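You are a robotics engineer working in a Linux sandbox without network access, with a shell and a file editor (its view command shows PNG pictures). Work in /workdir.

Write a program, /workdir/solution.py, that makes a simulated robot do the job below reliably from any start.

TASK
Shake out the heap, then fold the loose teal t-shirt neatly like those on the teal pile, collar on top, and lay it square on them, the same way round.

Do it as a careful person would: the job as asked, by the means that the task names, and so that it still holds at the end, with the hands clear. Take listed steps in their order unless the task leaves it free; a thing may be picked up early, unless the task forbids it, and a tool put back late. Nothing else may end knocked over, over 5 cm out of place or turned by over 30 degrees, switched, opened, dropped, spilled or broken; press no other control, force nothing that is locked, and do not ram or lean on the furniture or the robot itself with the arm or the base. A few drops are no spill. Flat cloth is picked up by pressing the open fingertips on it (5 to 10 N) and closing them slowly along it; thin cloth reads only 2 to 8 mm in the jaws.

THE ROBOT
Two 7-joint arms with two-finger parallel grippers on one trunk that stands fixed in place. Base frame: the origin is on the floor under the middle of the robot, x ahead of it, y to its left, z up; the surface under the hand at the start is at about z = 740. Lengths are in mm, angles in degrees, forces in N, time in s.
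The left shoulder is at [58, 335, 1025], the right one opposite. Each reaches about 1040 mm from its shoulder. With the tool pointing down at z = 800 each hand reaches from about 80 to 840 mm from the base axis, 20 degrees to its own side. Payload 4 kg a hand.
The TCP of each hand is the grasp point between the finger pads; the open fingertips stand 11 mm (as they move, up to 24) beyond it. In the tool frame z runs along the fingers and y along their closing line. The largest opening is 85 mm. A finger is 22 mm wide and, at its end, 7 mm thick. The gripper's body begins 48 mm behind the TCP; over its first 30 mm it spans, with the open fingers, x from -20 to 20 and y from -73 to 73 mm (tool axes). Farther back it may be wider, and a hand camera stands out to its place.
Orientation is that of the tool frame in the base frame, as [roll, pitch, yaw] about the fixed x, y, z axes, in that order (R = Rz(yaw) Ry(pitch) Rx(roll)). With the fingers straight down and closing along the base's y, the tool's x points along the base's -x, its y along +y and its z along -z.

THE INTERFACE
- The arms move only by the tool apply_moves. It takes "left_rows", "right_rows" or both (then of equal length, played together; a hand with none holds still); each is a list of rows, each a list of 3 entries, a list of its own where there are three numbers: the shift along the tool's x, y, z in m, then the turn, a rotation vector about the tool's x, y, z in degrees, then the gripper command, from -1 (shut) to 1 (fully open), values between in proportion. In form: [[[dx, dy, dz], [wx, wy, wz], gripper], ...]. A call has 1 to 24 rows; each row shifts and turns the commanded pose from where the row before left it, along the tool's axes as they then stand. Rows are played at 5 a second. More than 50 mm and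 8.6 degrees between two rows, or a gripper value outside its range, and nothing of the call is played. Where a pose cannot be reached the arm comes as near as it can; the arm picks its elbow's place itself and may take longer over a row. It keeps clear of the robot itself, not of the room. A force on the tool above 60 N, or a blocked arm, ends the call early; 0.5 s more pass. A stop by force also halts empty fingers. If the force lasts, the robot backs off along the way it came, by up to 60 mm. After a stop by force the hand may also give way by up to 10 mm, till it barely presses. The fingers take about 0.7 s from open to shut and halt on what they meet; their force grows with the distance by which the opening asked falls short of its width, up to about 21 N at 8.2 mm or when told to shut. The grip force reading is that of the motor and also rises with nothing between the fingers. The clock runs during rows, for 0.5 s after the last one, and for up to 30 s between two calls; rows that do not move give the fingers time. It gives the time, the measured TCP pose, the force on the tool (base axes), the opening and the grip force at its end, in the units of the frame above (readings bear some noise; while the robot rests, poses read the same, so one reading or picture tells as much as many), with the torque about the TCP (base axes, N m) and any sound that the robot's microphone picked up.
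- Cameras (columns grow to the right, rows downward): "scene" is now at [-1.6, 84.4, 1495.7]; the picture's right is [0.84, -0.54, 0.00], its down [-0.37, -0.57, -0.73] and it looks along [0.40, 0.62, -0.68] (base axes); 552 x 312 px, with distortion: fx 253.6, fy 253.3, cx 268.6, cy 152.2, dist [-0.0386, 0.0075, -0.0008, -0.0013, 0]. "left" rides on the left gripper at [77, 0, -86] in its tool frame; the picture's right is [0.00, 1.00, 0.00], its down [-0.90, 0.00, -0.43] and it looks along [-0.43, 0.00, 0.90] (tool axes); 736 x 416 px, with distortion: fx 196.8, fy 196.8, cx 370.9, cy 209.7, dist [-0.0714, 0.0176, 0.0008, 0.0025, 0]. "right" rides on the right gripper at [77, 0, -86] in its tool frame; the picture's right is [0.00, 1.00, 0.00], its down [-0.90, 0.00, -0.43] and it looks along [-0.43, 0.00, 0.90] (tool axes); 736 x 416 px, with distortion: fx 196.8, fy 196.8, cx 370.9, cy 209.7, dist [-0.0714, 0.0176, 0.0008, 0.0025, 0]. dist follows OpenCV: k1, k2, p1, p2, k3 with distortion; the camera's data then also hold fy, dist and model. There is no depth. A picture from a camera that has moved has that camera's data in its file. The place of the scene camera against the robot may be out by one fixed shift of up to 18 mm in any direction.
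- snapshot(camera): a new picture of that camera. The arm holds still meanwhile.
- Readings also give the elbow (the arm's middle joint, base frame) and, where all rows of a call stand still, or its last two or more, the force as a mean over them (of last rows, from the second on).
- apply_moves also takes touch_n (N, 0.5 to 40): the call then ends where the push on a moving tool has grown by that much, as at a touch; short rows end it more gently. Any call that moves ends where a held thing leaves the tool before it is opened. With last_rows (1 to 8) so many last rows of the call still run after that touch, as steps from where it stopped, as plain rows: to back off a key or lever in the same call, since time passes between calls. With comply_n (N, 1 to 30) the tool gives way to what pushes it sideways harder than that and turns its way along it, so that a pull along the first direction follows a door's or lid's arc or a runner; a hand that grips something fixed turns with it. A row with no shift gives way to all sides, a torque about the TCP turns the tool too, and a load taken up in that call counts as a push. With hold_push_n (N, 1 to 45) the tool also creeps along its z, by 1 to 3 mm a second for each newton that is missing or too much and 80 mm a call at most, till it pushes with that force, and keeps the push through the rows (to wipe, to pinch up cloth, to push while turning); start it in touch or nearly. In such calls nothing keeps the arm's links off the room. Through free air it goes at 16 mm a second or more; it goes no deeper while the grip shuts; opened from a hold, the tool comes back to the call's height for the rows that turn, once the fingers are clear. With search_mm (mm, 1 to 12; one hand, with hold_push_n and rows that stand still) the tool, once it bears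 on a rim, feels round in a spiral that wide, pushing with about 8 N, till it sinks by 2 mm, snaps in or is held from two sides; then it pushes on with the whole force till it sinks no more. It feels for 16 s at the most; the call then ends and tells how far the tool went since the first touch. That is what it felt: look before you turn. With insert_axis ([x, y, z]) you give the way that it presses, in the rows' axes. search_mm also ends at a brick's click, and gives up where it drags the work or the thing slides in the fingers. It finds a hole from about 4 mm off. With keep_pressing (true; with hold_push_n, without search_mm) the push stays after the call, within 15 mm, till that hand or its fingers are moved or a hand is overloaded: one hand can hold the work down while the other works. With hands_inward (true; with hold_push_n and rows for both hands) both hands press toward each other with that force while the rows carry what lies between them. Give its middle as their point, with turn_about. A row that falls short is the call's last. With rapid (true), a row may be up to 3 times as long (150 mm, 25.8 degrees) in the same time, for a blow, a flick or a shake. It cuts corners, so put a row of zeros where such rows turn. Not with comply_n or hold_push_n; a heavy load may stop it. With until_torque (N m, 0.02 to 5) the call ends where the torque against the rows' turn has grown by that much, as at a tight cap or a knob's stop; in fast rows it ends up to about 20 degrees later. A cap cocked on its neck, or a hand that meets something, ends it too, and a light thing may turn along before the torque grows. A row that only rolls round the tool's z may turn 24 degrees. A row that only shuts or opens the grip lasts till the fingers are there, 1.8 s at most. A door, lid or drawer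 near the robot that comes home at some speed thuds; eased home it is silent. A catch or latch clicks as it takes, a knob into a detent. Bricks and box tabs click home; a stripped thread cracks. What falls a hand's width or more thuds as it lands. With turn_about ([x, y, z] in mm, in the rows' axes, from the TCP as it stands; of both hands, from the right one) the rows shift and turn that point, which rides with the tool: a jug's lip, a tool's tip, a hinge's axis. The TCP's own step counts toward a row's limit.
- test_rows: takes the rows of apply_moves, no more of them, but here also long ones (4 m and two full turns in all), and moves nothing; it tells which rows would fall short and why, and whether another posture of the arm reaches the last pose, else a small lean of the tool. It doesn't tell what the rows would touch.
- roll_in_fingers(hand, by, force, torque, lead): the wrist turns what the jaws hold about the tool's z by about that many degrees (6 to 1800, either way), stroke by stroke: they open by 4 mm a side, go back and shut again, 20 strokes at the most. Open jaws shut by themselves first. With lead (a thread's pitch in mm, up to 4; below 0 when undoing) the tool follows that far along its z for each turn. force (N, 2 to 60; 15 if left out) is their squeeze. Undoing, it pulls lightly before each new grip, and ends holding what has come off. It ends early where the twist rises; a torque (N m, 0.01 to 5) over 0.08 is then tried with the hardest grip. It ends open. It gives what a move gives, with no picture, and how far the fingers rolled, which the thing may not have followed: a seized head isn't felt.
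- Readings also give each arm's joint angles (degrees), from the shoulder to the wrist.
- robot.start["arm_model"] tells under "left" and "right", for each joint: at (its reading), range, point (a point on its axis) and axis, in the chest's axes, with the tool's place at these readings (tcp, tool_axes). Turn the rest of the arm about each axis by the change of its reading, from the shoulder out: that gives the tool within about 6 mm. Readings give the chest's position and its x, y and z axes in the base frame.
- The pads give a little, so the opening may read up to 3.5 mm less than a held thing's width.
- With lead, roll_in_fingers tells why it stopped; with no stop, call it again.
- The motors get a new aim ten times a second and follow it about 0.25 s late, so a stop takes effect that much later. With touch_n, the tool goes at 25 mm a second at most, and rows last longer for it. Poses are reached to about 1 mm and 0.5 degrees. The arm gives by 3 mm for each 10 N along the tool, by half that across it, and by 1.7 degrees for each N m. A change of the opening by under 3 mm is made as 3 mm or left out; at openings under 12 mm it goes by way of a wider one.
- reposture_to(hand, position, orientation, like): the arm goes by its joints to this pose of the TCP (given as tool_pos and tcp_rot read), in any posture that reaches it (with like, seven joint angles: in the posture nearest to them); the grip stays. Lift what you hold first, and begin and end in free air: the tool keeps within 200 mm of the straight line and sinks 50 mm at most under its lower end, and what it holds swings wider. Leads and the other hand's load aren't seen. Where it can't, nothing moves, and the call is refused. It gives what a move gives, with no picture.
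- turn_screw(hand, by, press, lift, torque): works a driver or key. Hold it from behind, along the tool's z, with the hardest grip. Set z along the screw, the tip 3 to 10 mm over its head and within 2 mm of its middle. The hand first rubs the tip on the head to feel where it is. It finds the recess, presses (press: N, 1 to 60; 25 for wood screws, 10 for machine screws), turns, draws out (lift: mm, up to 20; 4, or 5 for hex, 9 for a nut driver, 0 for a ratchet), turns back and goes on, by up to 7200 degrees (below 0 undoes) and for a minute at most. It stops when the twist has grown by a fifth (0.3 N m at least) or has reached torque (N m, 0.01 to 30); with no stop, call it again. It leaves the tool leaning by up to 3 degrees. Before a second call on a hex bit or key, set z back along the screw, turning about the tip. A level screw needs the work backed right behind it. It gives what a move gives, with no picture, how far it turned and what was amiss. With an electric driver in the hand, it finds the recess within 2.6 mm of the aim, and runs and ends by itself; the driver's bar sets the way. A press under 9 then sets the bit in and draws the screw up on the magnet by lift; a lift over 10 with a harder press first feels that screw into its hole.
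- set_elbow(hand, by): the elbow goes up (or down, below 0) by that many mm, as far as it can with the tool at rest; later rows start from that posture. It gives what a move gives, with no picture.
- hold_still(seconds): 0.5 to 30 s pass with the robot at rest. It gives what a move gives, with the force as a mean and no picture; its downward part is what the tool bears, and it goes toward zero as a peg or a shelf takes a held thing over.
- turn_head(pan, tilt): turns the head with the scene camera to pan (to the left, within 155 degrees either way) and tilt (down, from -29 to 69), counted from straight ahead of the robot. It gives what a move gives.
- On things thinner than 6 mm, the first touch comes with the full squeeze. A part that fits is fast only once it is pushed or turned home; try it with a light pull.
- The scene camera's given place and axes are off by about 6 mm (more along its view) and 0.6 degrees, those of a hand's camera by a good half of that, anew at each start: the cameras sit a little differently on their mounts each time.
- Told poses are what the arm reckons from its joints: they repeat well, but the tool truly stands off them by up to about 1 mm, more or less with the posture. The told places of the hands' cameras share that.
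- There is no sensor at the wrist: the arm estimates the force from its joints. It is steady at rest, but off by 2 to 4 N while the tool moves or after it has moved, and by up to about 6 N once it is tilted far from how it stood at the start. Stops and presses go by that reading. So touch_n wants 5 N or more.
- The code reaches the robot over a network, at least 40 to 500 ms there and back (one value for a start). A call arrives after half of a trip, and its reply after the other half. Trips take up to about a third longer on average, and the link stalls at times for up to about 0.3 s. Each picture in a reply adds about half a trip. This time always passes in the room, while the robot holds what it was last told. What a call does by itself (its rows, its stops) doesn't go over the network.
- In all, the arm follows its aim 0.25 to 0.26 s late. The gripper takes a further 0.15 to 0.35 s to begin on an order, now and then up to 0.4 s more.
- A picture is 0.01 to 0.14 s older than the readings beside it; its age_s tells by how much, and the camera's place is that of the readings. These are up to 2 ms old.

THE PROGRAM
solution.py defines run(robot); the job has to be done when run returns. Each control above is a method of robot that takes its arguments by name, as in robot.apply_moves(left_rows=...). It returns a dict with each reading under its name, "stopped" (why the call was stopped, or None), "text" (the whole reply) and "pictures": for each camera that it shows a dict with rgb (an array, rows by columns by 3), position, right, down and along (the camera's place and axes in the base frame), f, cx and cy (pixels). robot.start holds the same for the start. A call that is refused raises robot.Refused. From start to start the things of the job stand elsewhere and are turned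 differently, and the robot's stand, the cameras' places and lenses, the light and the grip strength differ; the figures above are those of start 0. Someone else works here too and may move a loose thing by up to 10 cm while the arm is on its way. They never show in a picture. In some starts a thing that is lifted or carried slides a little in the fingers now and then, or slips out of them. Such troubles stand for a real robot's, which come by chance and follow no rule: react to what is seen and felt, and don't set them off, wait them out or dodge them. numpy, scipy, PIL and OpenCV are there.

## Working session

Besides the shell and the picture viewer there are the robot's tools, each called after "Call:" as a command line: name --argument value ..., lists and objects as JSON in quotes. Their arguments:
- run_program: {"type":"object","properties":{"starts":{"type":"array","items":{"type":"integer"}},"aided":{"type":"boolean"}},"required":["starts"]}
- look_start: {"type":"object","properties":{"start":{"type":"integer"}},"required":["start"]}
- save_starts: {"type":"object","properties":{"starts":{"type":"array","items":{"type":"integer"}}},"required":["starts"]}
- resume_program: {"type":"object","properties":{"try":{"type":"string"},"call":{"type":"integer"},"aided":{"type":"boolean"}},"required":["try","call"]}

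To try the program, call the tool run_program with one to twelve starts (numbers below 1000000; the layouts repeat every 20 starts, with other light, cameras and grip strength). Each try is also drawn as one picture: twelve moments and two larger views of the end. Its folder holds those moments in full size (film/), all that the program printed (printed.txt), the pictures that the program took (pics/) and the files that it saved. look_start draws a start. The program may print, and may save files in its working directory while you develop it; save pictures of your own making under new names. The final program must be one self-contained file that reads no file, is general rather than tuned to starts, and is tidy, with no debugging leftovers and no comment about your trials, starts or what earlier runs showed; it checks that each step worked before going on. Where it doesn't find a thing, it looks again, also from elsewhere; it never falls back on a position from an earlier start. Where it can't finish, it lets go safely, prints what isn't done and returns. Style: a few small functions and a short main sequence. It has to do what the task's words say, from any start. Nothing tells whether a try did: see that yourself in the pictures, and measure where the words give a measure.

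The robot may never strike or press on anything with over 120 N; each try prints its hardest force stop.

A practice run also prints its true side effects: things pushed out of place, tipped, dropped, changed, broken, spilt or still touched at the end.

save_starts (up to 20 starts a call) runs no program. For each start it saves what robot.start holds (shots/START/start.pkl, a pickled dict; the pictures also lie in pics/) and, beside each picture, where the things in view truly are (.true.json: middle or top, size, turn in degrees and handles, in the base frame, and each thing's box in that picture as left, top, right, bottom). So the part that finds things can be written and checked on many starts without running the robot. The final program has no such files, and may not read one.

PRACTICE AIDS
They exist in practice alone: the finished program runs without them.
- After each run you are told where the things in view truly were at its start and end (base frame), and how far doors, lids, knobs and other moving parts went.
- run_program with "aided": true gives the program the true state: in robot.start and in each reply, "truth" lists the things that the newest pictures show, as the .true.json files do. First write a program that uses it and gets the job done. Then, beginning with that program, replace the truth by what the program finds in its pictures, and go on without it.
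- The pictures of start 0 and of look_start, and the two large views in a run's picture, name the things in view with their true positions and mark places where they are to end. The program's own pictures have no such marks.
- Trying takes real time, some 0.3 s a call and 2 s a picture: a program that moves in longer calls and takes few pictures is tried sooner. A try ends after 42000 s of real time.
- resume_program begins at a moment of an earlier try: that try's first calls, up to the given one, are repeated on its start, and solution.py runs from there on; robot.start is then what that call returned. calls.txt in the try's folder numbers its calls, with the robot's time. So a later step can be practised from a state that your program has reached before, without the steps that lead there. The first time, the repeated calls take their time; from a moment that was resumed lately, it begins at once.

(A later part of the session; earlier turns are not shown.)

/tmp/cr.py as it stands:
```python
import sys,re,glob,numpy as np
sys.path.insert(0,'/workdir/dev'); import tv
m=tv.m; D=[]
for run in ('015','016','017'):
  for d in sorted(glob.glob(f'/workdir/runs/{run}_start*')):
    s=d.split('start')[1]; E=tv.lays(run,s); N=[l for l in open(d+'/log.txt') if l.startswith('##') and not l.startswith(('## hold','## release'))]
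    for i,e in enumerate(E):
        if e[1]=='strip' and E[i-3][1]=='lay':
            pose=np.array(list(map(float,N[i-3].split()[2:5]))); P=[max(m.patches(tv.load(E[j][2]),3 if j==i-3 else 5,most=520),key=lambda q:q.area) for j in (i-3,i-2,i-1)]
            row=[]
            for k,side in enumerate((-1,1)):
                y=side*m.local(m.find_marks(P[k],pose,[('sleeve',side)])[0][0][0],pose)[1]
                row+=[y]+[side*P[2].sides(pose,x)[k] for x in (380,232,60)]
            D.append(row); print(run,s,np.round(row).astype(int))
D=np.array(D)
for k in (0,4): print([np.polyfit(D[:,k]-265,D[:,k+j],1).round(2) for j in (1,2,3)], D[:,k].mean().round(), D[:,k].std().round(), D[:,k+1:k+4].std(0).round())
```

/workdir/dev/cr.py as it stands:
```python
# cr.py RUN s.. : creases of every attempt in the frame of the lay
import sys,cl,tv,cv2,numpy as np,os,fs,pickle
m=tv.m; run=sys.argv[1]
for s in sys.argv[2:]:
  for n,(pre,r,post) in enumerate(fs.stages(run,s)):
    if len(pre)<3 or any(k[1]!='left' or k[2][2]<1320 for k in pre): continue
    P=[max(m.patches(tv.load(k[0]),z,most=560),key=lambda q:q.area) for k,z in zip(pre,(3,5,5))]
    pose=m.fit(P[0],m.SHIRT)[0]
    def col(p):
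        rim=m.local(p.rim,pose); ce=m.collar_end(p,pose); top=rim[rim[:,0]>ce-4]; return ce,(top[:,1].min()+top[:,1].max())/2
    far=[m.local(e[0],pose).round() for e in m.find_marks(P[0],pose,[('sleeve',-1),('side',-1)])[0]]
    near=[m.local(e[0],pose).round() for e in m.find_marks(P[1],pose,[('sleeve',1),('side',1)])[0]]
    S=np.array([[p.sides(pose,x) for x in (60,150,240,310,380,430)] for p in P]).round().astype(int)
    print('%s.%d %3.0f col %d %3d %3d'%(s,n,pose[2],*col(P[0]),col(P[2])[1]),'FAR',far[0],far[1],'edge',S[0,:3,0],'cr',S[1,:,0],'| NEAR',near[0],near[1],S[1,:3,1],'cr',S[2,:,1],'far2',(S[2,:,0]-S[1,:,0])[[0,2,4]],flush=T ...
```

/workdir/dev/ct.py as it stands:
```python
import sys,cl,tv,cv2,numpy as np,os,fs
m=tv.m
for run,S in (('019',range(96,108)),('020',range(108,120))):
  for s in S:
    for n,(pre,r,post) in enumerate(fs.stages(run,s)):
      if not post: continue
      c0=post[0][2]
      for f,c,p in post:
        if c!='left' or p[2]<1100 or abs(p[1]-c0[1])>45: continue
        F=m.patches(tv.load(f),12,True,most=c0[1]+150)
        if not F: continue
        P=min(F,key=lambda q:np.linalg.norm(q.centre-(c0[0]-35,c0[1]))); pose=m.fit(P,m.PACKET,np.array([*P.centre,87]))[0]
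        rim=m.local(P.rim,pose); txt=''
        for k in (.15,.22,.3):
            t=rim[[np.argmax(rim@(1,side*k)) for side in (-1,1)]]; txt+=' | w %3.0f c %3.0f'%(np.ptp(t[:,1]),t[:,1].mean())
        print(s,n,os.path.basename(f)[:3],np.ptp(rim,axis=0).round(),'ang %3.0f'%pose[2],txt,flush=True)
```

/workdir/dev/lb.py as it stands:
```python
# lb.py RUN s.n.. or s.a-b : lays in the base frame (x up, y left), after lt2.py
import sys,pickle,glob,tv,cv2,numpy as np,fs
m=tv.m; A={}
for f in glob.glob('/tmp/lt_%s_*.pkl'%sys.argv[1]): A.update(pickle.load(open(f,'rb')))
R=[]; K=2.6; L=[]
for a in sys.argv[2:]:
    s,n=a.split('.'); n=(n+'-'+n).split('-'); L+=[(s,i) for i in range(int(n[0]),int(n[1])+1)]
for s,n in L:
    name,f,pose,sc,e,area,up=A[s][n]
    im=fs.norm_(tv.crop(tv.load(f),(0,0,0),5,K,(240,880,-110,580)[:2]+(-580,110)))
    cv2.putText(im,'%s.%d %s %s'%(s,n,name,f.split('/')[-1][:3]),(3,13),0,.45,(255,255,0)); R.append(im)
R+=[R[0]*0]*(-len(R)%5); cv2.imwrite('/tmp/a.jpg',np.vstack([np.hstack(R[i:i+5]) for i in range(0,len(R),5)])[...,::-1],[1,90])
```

View /tmp/a.jpg

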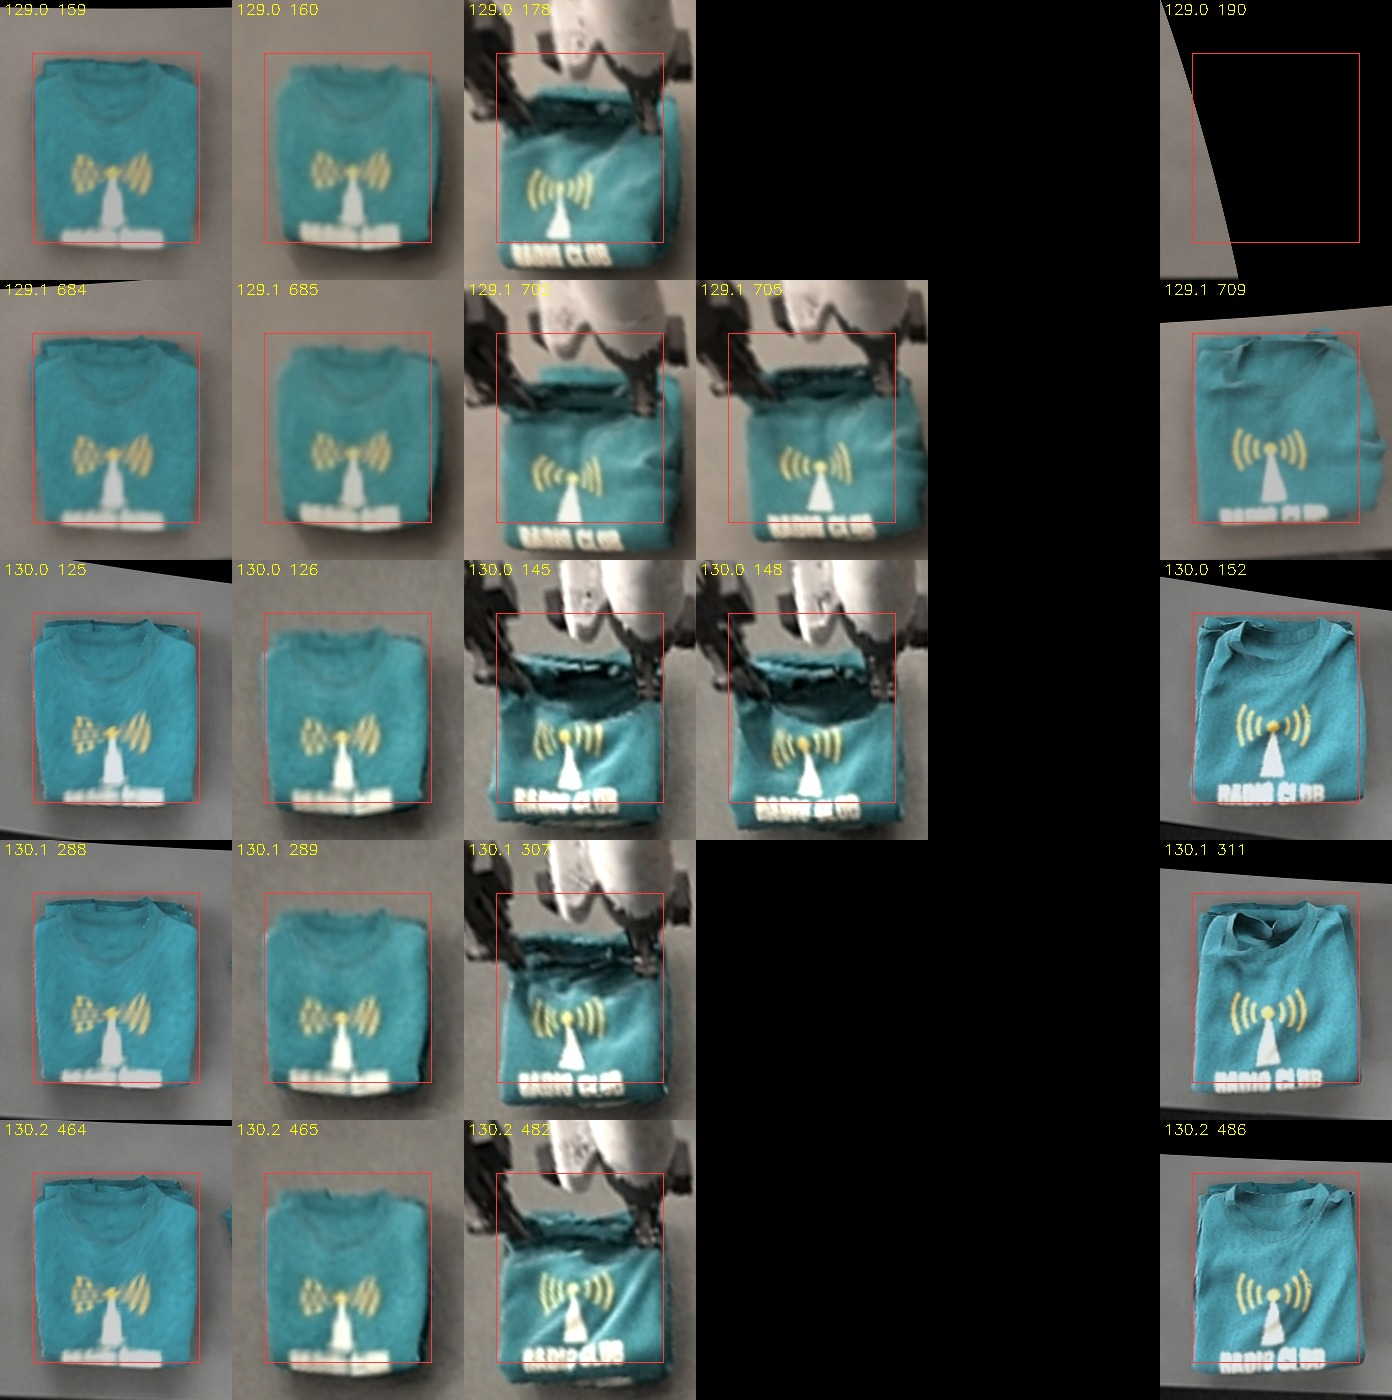

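```bash
cd /workdir/dev; sed -i "s/for run,S in (('019',range(96,108)),('020',range(108,120))):/for run,S in (('021',range(120,132)),):/; s/for k in (.15,.22,.3)/for k in (.25,)/" ct.py; python ct.py x; cat ro.py; python fs.py 021 129.0 129.1 130.0 130.1 126
```

```text
120 0 357 [255. 209.] ang  84  | w 108 c  -7
120 0 370 [254. 210.] ang  84  | w 108 c  -7
121 0 176 [251. 218.] ang  83  | w 114 c  -2
121 0 189 [250. 217.] ang  82  | w 114 c  -1
122 0 196 [248. 211.] ang  86  | w 110 c  -2
122 0 209 [248. 211.] ang  86  | w 110 c  -2
123 0 220 [256. 227.] ang  88  | w 115 c  -7
123 0 234 [256. 227.] ang  88  | w 115 c  -7
124 0 220 [252. 210.] ang  86  | w 115 c  -3
124 0 233 [252. 210.] ang  86  | w 113 c  -2
125 0 511 [253. 208.] ang  88  | w 113 c -12
125 0 523 [254. 208.] ang  88  | w 113 c -12
125 0 536 [248. 212.] ang  90  | w 118 c -17
126 0 156 [251. 215.] ang  83  | w 113 c  -1
126 0 169 [250. 216.] ang  82  | w 118 c  -0
127 0 253 [245. 212.] ang  86  | w 110 c  -5
127 0 265 [245. 212.] ang  86  | w 110 c  -5
128 0 257 [248. 207.] ang  85  | w 110 c   8
128 0 270 [248. 207.] ang  85  | w 110 c   8
129 0 148 [248. 214.] ang  88  | w 113 c -17
129 0 162 [248. 214.] ang  87  | w 113 c -16
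129 1 674 [242. 225.] ang  87  | w 107 c  -7
129 1 687 [242. 225.] ang  88  | w 110 c  -8
130 0 113 [249. 220.] ang  80  | w 113 c   5
130 0 128 [248. 220.] ang  81  | w 113 c   2
130 1 277 [250. 218.] ang  84  | w 113 c   4
130 1 291 [249. 218.] ang  84  | w 111 c   6
130 2 454 [258. 220.] ang  82  | w 114 c  -5
130 2 467 [258. 220.] ang  83  | w 114 c  -7
131 0 210 [254. 215.] ang  86  | w 113 c -11
131 0 223 [255. 213.] ang  84  | w 113 c -10
# ro.py RUN s.. : roughness of the laid shirt (and of the bare pile) in the checking picture
import sys,cl,tv,cv2,numpy as np,os,fs
m=tv.m; run=sys.argv[1]; R=[]
def rough(pic,z,pile):
    view=m.top_view(pic,z).astype(np.float32); teal,light=m.colours(pic,z)
    xy=np.dstack(np.meshgrid(np.arange(350)*m.CELL+m.CORNER[0],np.arange(560)*m.CELL+m.CORNER[1])); q=m.local(xy,pile)
    box=(np.abs(q[...,0])<135)&(np.abs(q[...,1])<125)
    mask=cv2.erode(teal,m.disc(7))*box
    g=np.log(view[...,1]+view[...,2]+2); w=mask.astype(np.float32)
    bl=lambda s:cv2.GaussianBlur(g*w,(0,0),s)/np.maximum(cv2.GaussianBlur(w,(0,0),s),1e-3)
    d=(bl(.8)-bl(6))*w
    a=np.abs(d[mask>0]); low=(mask>0)&(q[...,0]<45)
    return d,q,'rms %.3f dark12 %4d dark20 %4d | low rms %.3f dark8 %4d'%(np.sqrt((a**2).mean()),(d<-.12).sum()*6.25,(d<-.2).sum()*6.25,np.sqrt((d[low]**2).mean()),(d[low]<-.08).sum()*6.25)
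for a in sys.argv[2:]:
    s,n=(a+'.-1').split('.')[:2]; pre,r,post=fs.stages(run,s)[int(n)]
    i=[k for k,e in enumerate(post) if e[1]=='scene']; pic=tv.load(post[i[0]-1][0])
    found=[(p,m.pile_pose(p)) for p in m.patches(pic,33,True,215) if p.face_up]; pile=min(found,key=lambda f:abs(f[1][1]-360))[1]
    t0=rough(pic,33,pile)[2]; pic=tv.load(post[i[-1]+1][0]); d,q,t=rough(pic,55,pile)
    P=[p for p in m.patches(pic,55,True,pile[1]-147,pile[1]+170) if p.face_up][0]
    mk=m.local(P.print,pile); low=mk[mk[:,0]<np.percentile(mk[:,0],97)-95]; 
    over=(np.abs(m.local(P.rim,pile))-(m.LENGTH/2+4,m.WIDTH/2+4)).max()
    print(a.ljust(5),t,'| over %.0f'%over,'print',m.print_place(P,pile).round(),'|| pile',t0[:10])
    im=fs.norm_(tv.crop(pic,pile,55,.85,(-150,150,-140,140))); cv2.putText(im,a,(3,14),0,.5,(255,255,0)); R.append(im)
R+=[R[0]*0]*(-len(R)%4); cv2.imwrite('/tmp/a.jpg',np.vstack([np.hstack(R[i:i+4]) for i in range(0,len(R),4)])[...,::-1],[1,92])
```

View /tmp/a.jpg

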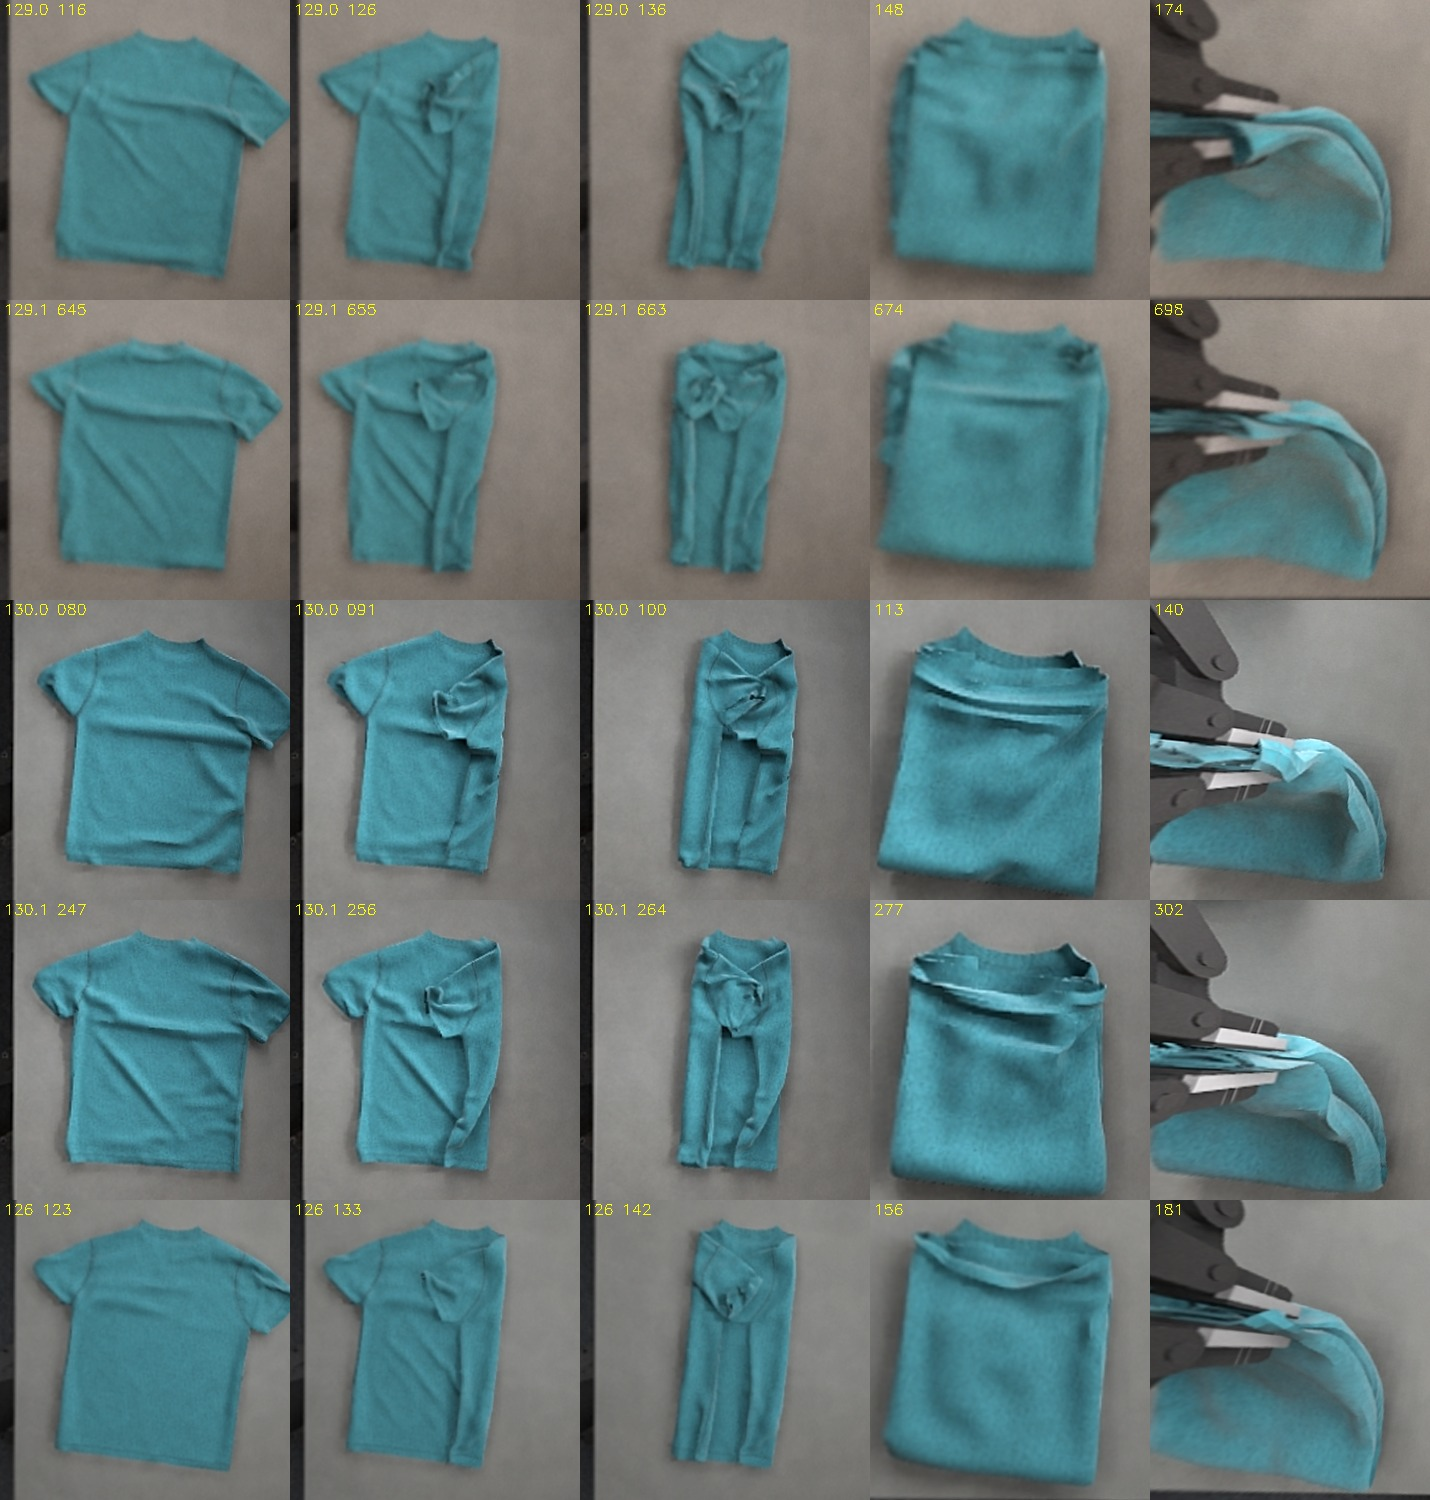

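```bash
cd /workdir/dev; (python lt2.py 021 125 > /tmp/l1.txt &  python lt2.py 021 129 > /tmp/l2.txt; wait); cat /tmp/l1.txt /tmp/l2.txt | cut -c1-100; python cr.py 021 $(seq 120 131) | sed 's/ \+/ /g' | cut -c1-210; python lb.py 021 125.1-30
```

```text
125 0 start  down [697. 331. 109.] 0.21 out 10 trunk 217 body 248 yoke 248 34
125 1 heap   down [158. 395. -26.] 0.24 out 8 trunk 250 body 258 yoke 258 45
125 2 tip    down [383. 542. -37.] 0.38 out 20 trunk 234 body 262 yoke 262 66
125 3 ends   down [179. 348. -30.] 0.22 out 19 trunk 270 body 245 yoke 150 57
125 4 tip    up   [290.  18.  52.] 0.42 out 10 trunk 291 body 281 yoke 40 69
125 5 ends   down [181.  40.  28.] 0.31 out 19 trunk 270 body 241 yoke 54 85
125 6 corner down [ 514. -115.   84.] 0.30 out 50 trunk 217 body 204 yoke 54 103
125 7 hem    down [ 482. -112.   85.] 0.30 out 42 trunk 216 body 195 yoke 50 110
125 8 tip    down [278. 349. -37.] 0.17 out 20 trunk 254 body 226 yoke 194 57
125 9 ends   up   [492. -26. 110.] 0.29 out 24 trunk 129 body 256 yoke 256 94
125 10 corner down [ 542. -132.   92.] 0.32 out 48 trunk 196 body 188 yoke 72 107
125 11 top    down [516. -99.  86.] 0.37 out 16 trunk 192 body 172 yoke 52 113
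125 12 tip    down [288.  38.  45.] 0.36 out 21 trunk 313 body 304 yoke 31 67
125 13 ends   down [420. 428. -91.] 0.21 out 28 trunk 138 body 185 yoke 185 91
125 14 corner down [540. -37. 118.] 0.29 out 26 trunk 98 body 242 yoke 242 87
125 15 corner down [543. -48. 116.] 0.35 out 23 trunk 99 body 229 yoke 229 86
125 16 tip    down [465. 550. -53.] 0.35 out 28 trunk 260 body 230 yoke 220 68
125 17 ends   down [ 516.  380. -122.] 0.33 out 44 trunk 122 body 244 yoke 244 99
125 18 corner up   [331. 204.  -4.] 0.44 out 8 trunk 45 body 140 yoke 140 127
125 19 hem    up   [350. 193.   4.] 0.37 out 26 trunk 45 body 139 yoke 139 126
125 20 hem    up   [355. 192.   7.] 0.35 out 30 trunk 60 body 160 yoke 160 123
125 21 tip    down [272. 312. -30.] 0.31 out 30 trunk 250 body 218 yoke 214 66
125 22 ends   down [436. -36. 112.] 0.38 out 34 trunk 184 body 300 yoke 300 71
125 23 corner down [535. -12. 116.] 0.36 out 18 trunk 99 body 212 yoke 212 108
125 24 corner down [429. -89.  64.] 0.27 out 32 trunk 215 body 184 yoke 34 111
125 25 hem    down [290. 208. -16.] 0.29 out 9 trunk 87 body 146 yoke 146 112
125 26 tip    down [284.  52.  50.] 0.27 out 36 trunk 285 body 270 yoke 63 73
125 27 ends   down [325. 445. -82.] 0.30 out 30 trunk 201 body 216 yoke 216 75
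125 28 corner down [418. 479. -64.] 0.31 out 32 trunk 201 body 177 yoke 19 122
125 29 hem    down [402. 480. -62.] 0.29 out 30 trunk 209 body 182 yoke 19 119
125 30 tip    up   [262.  28.  42.] 0.36 out 17 trunk 320 body 313 yoke 46 59
125 31 ends   down [202. 336. -30.] 0.25 out 30 trunk 280 body 258 yoke 87 76
125 32 corner down [234. -32.  42.] 0.31 out 23 trunk 251 body 219 yoke 24 87
125 33 corner down [321. 267. -30.] 0.22 out 26 trunk 118 body 145 yoke 145 110
125 34 hem    down [445. 496. -77.] 0.25 out 36 trunk 199 body 175 yoke 24 116
125 35 tip    down [ 734.  563. -134.] 0.32 out 23 trunk 283 body 283 yoke 44 68
125 36 ends   down [516.  32. 126.] 0.37 out 6 trunk 124 body 264 yoke 264 85
125 37 corner down [517. -30.  76.] 0.61 out 20 trunk 21 body 15 yoke 6 169
125 38 top    down [771. 192. 176.] 0.55 out 23 trunk -4 body 89 yoke 89 158
125 39 side   down [543.   8.  86.] 0.83 out 13 trunk 4 body -2 yoke -4 180
129 0 start  down [380. 323.  70.] 0.19 out 16 trunk 197 body 288 yoke 288 29
129 1 heap   down [402.  45.  62.] 0.26 out 18 trunk 223 body 194 yoke 186 44
129 2 tip    down [434. 547. -48.] 0.36 out 15 trunk 235 body 275 yoke 275 61
129 3 ends   down [201. 330. -30.] 0.25 out 27 trunk 278 body 256 yoke 147 71
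129 4 tip    up   [283.  35.  46.] 0.38 out 29 trunk 289 body 282 yoke 46 70
129 5 ends   down [422. 434. -92.] 0.33 out 26 trunk 177 body 202 yoke 202 89
129 6 corner down [456. -26.  72.] 0.53 out 18 trunk 51 body 39 yoke -2 156
129 7 top    down [756. 199. 178.] 0.67 out 11 trunk 2 body 108 yoke 108 146
129 8 side   down [522. -15.  82.] 0.76 out 9 trunk 11 body 12 yoke 4 169
129 9 start  down [ 793.  107. -136.] 0.26 out 6 trunk 242 body 287 yoke 287 28
129 10 heap   down [488. 540. -53.] 0.36 out 18 trunk 260 body 252 yoke 252 60
129 11 tip    down [ 743.  610. -125.] 0.30 out 43 trunk 294 body 294 yoke 14 70
129 12 ends   down [171.  50.  26.] 0.27 out 11 trunk 289 body 256 yoke 152 57
129 13 corner up   [ 603.  206. -152.] 0.32 out 26 trunk 74 body 175 yoke 175 100
129 14 tip    down [253. 349. -34.] 0.33 out 8 trunk 270 body 259 yoke 259 55
129 15 tip    up   [735. 273. 146.] 0.32 out 22 trunk 255 body 247 yoke 247 57
129 16 ends   down [171.  55.  26.] 0.32 out 12 trunk 273 body 244 yoke 72 80
129 17 corner down [180.  78.  28.] 0.28 out 42 trunk 265 body 238 yoke 53 97
129 18 corner down [236.  22.  37.] 0.28 out 31 trunk 232 body 205 yoke 36 100
129 19 tip    down [477. 549. -59.] 0.34 out 21 trunk 265 body 238 yoke 203 66
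129 20 ends   down [161. 327. -28.] 0.35 out 10 trunk 321 body 297 yoke 68 64
129 21 corner down [522. 403. -80.] 0.38 out 19 trunk 112 body 235 yoke 235 84
129 22 corner down [482. -58.  72.] 0.36 out 19 trunk 149 body 189 yoke 189 94
129 23 tip    down [264. 341. -31.] 0.40 out 20 trunk 252 body 226 yoke 226 63
129 24 ends   down [176. 354. -33.] 0.29 out 36 trunk 297 body 266 yoke 79 71
129 25 corner down [178.  59.  24.] 0.30 out 31 trunk 238 body 215 yoke 28 107
129 26 corner down [210.  44.  30.] 0.31 out 34 trunk 234 body 210 yoke 23 109
129 27 tip    down [267. 354. -36.] 0.33 out 30 trunk 267 body 251 yoke 251 60
129 28 ends   up   [156.  35.  25.] 0.26 out 18 trunk 296 body 266 yoke 91 63
129 29 corner down [521. 356. -86.] 0.38 out 20 trunk 124 body 251 yoke 251 75
129 30 tip    down [278.  32.  46.] 0.35 out 25 trunk 294 body 294 yoke 35 70
129 31 ends   down [193.  33.  31.] 0.30 out 16 trunk 286 body 256 yoke 159 67
129 32 corner up   [520. -23.  83.] 0.33 out 24 trunk 84 body 67 yoke 67 139
129 33 hem    down [794. 289. 172.] 0.34 out 15 trunk 217 body 276 yoke 276 56
129 34 tip    down [566.  87. 140.] 0.31 out 26 trunk 209 body 288 yoke 288 65
129 35 tip    down [ 724.  568. -131.] 0.30 out 19 trunk 277 body 278 yoke 73 62
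129 36 ends   down [210. 385. -38.] 0.28 out 10 trunk 254 body 223 yoke 115 69
129 37 tip    down [582.  79. 129.] 0.38 out 12 trunk 208 body 256 yoke 256 63
129 38 ends   down [437. -29. 112.] 0.42 out 10 trunk 164 body 263 yoke 263 80
129 39 corner down [486. -50. 104.] 0.37 out 27 trunk 132 body 230 yoke 230 95
129 40 corner down [502. -52. 105.] 0.36 out 17 trunk 109 body 211 yoke 211 102
129 41 hem    down [306. 258. -21.] 0.37 out 8 trunk 69 body 170 yoke 170 120
129 42 tip    down [297.  59.  42.] 0.37 out 46 trunk 276 body 266 yoke 18 84
129 43 ends   down [247.  22.  47.] 0.47 out 14 trunk 243 body 219 yoke 20 104
129 44 top    up   [738. 157. 172.] 0.56 out 21 trunk 9 body 106 yoke 106 143
129 45 side   down [506. -37.  78.] 0.50 out 16 trunk 86 body 76 yoke 14 155
129 46 top    down [754. 200. 176.] 0.64 out 13 trunk 5 body 87 yoke 87 151
129 47 side   down [525. -24.  86.] 0.56 out 8 trunk 31 body 31 yoke 8 161
129 48 top    down [741. 192. 178.] 0.60 out 18 trunk 7 body 102 yoke 102 145
129 49 side   down [516. -10.  84.] 0.57 out 11 trunk 25 body 20 yoke 20 162
120.0 84 col 457 -7 -4 FAR [ 351. -259.] [ 23. -172.] edge [-175 -173 -171] cr [-90 -96 -94 -88 -85 -76] | NEAR [361. 259.] [ 25. 167.] [170 172 175] cr [100 105 112 114 113 109] far2 [ 1 -1 -4]
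121.0 84 col 463 0 0 FAR [ 356. -260.] [ 19. -169.] edge [-170 -173 -173] cr [ -93 -97 -101 -100 -98 -94] | NEAR [364. 257.] [ 30. 159.] [165 168 171] cr [ 97 104 106 108 112 106] far2 [ 0 -1 0]
122.0 85 col 457 -4 -4 FAR [ 355. -261.] [ 21. -168.] edge [-175 -173 -172] cr [ -96 -101 -100 -96 -93 -86] | NEAR [363. 260.] [ 19. 168.] [174 173 174] cr [102 106 107 105 107 99] far2 [0 0 0]
123.0 86 col 458 -4 -5 FAR [ 356. -262.] [ 18. -170.] edge [-175 -175 -172] cr [-112 -114 -107 -103 -97 -93] | NEAR [358. 262.] [ 29. 170.] [172 171 173] cr [ 96 96 101 99 106 97] far2 [ 1 -1 0]
124.0 86 col 462 -1 -1 FAR [ 354. -263.] [ 18. -171.] edge [-175 -175 -175] cr [-90 -93 -94 -90 -88 -82] | NEAR [363. 251.] [ 17. 167.] [173 173 173] cr [106 109 106 102 97 89] far2 [ 0 0 -8]
125.0 86 col 468 0 -6 FAR [ 357. -268.] [ 9. -171.] edge [-174 -177 -177] cr [-103 -106 -101 -96 -94 -90] | NEAR [352. 270.] [ 18. 168.] [172 174 175] cr [ 95 96 98 100 104 97] far2 [0 0 0]
126.0 82 col 466 0 0 FAR [ 356. -271.] [ 17. -169.] edge [-175 -174 -176] cr [ -99 -102 -101 -97 -94 -87] | NEAR [354. 266.] [ 20. 172.] [173 177 176] cr [100 101 102 104 107 105] far2 [0 1 0]
127.0 85 col 451 0 -2 FAR [ 350. -253.] [ 21. -168.] edge [-173 -172 -170] cr [-84 -87 -92 -93 -91 -89] | NEAR [364. 250.] [ 23. 158.] [166 169 172] cr [ 97 111 113 113 106 102] far2 [ 0 0 -1]
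128.0 84 col 457 -1 -2 FAR [ 351. -255.] [ 22. -166.] edge [-172 -175 -175] cr [ -89 -94 -102 -104 -102 -95] | NEAR [365. 254.] [ 32. 164.] [167 172 174] cr [ 96 97 97 94 103 97] far2 [-1 0 -1]
129.0 82 col 460 -6 -1 FAR [ 355. -264.] [ 21. -166.] edge [-172 -173 -173] cr [-82 -93 -93 -92 -88 -82] | NEAR [350. 265.] [ 25. 165.] [173 174 176] cr [104 101 101 119 126 114] far2 [ 0 0 -1]
129.1 84 col 445 -6 -6 FAR [ 351. -256.] [ 28. -171.] edge [-174 -174 -176] cr [ -87 -87 -94 -100 -99 -76] | NEAR [354. 247.] [ 17. 144.] [159 170 173] cr [ 96 108 115 117 120 89] far2 [ 0 0 -1]
130.0 84 col 461 8 17 FAR [ 347. -264.] [ 32. -176.] edge [-179 -173 -172] cr [-95 -97 -97 -93 -92 -79] | NEAR [355. 262.] [ 21. 165.] [173 173 177] cr [106 107 107 108 109 104] far2 [-1 0 -1]
130.1 86 col 457 0 2 FAR [ 348. -265.] [ 21. -174.] edge [-175 -173 -175] cr [ -92 -90 -100 -98 -92 -86] | NEAR [349. 259.] [ 22. 162.] [169 169 174] cr [101 102 102 102 99 88] far2 [ 1 0 -1]
130.2 82 col 463 0 2 FAR [ 353. -267.] [ 31. -173.] edge [-175 -170 -172] cr [ -94 -105 -100 -98 -92 -86] | NEAR [350. 256.] [ 15. 161.] [169 173 172] cr [ 99 106 107 107 105 100] far2 [ 0 -1 -1]
131.0 88 col 463 -1 -5 FAR [ 356. -263.] [ 21. -168.] edge [-173 -177 -177] cr [ -94 -102 -100 -97 -97 -94] | NEAR [358. 268.] [ 22. 170.] [173 171 172] cr [100 106 104 103 103 93] far2 [0 0 0]
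```

View /tmp/a.jpg

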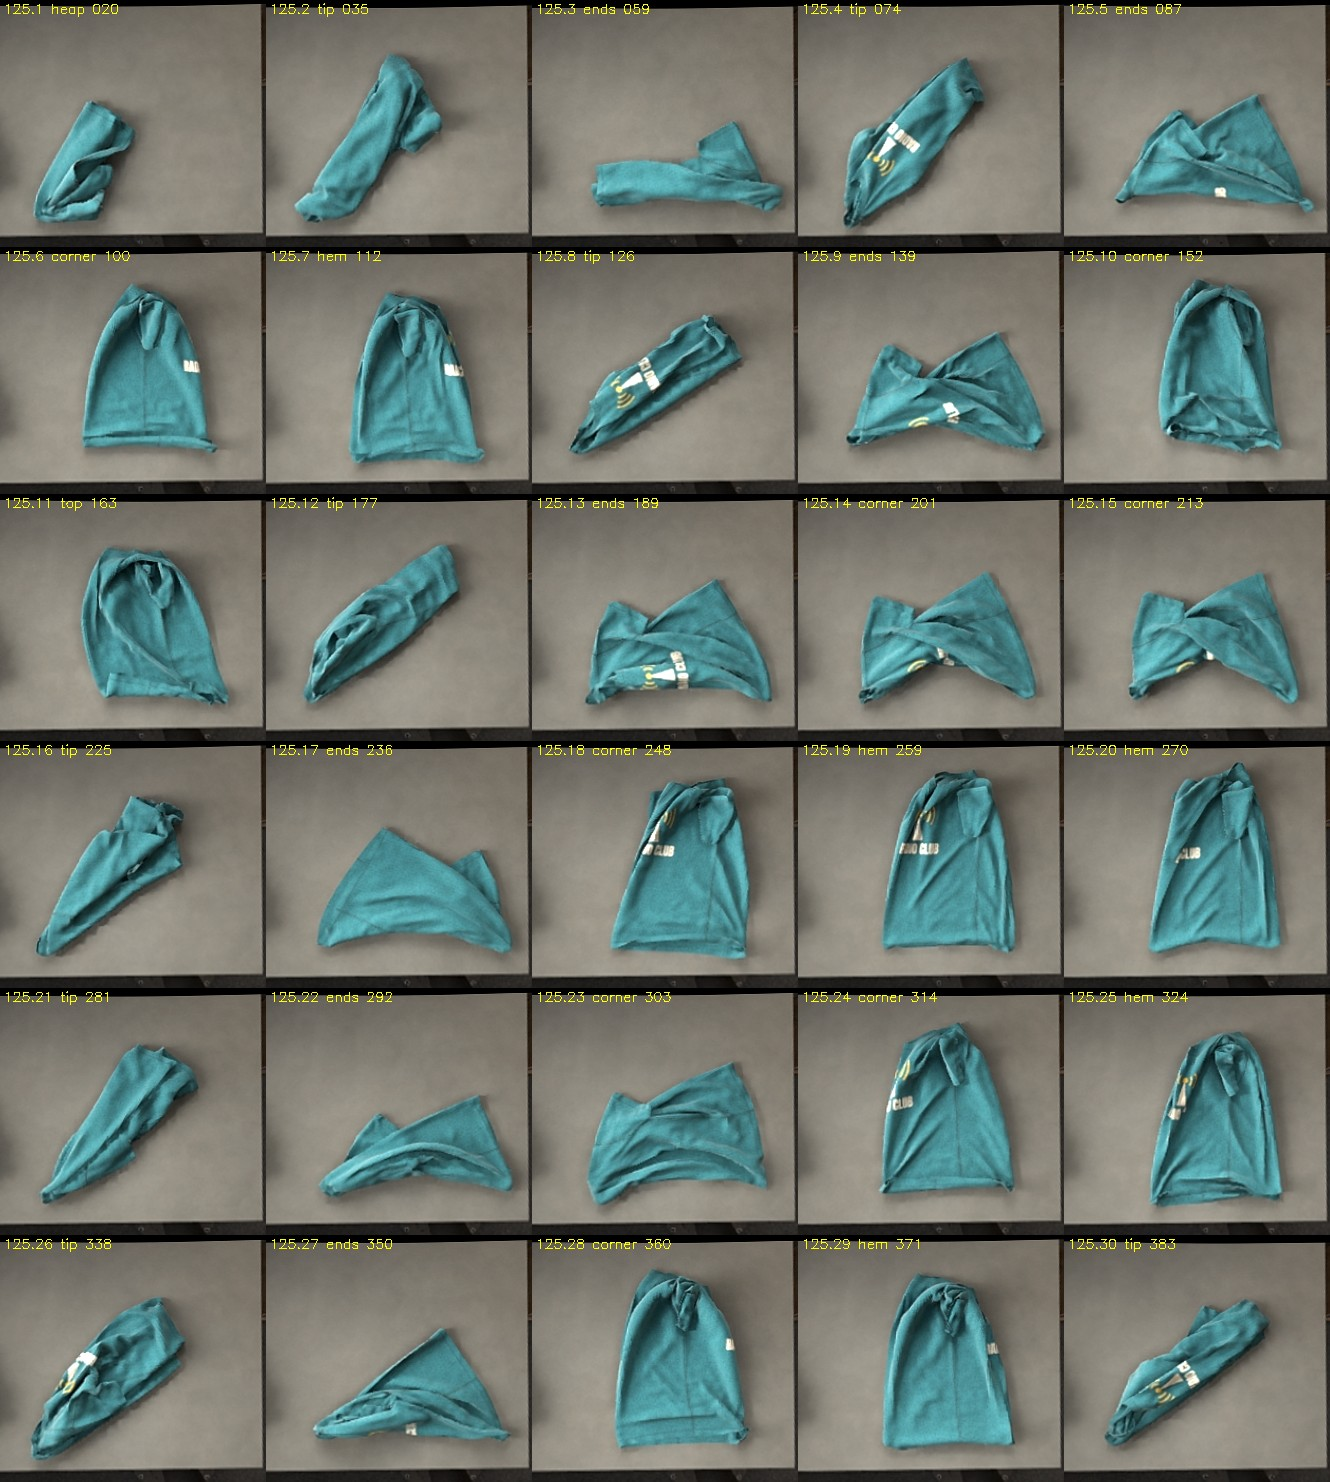

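```bash
cd /workdir/dev; python lb.py 021 129.13-42
```

```text
(no output)
```

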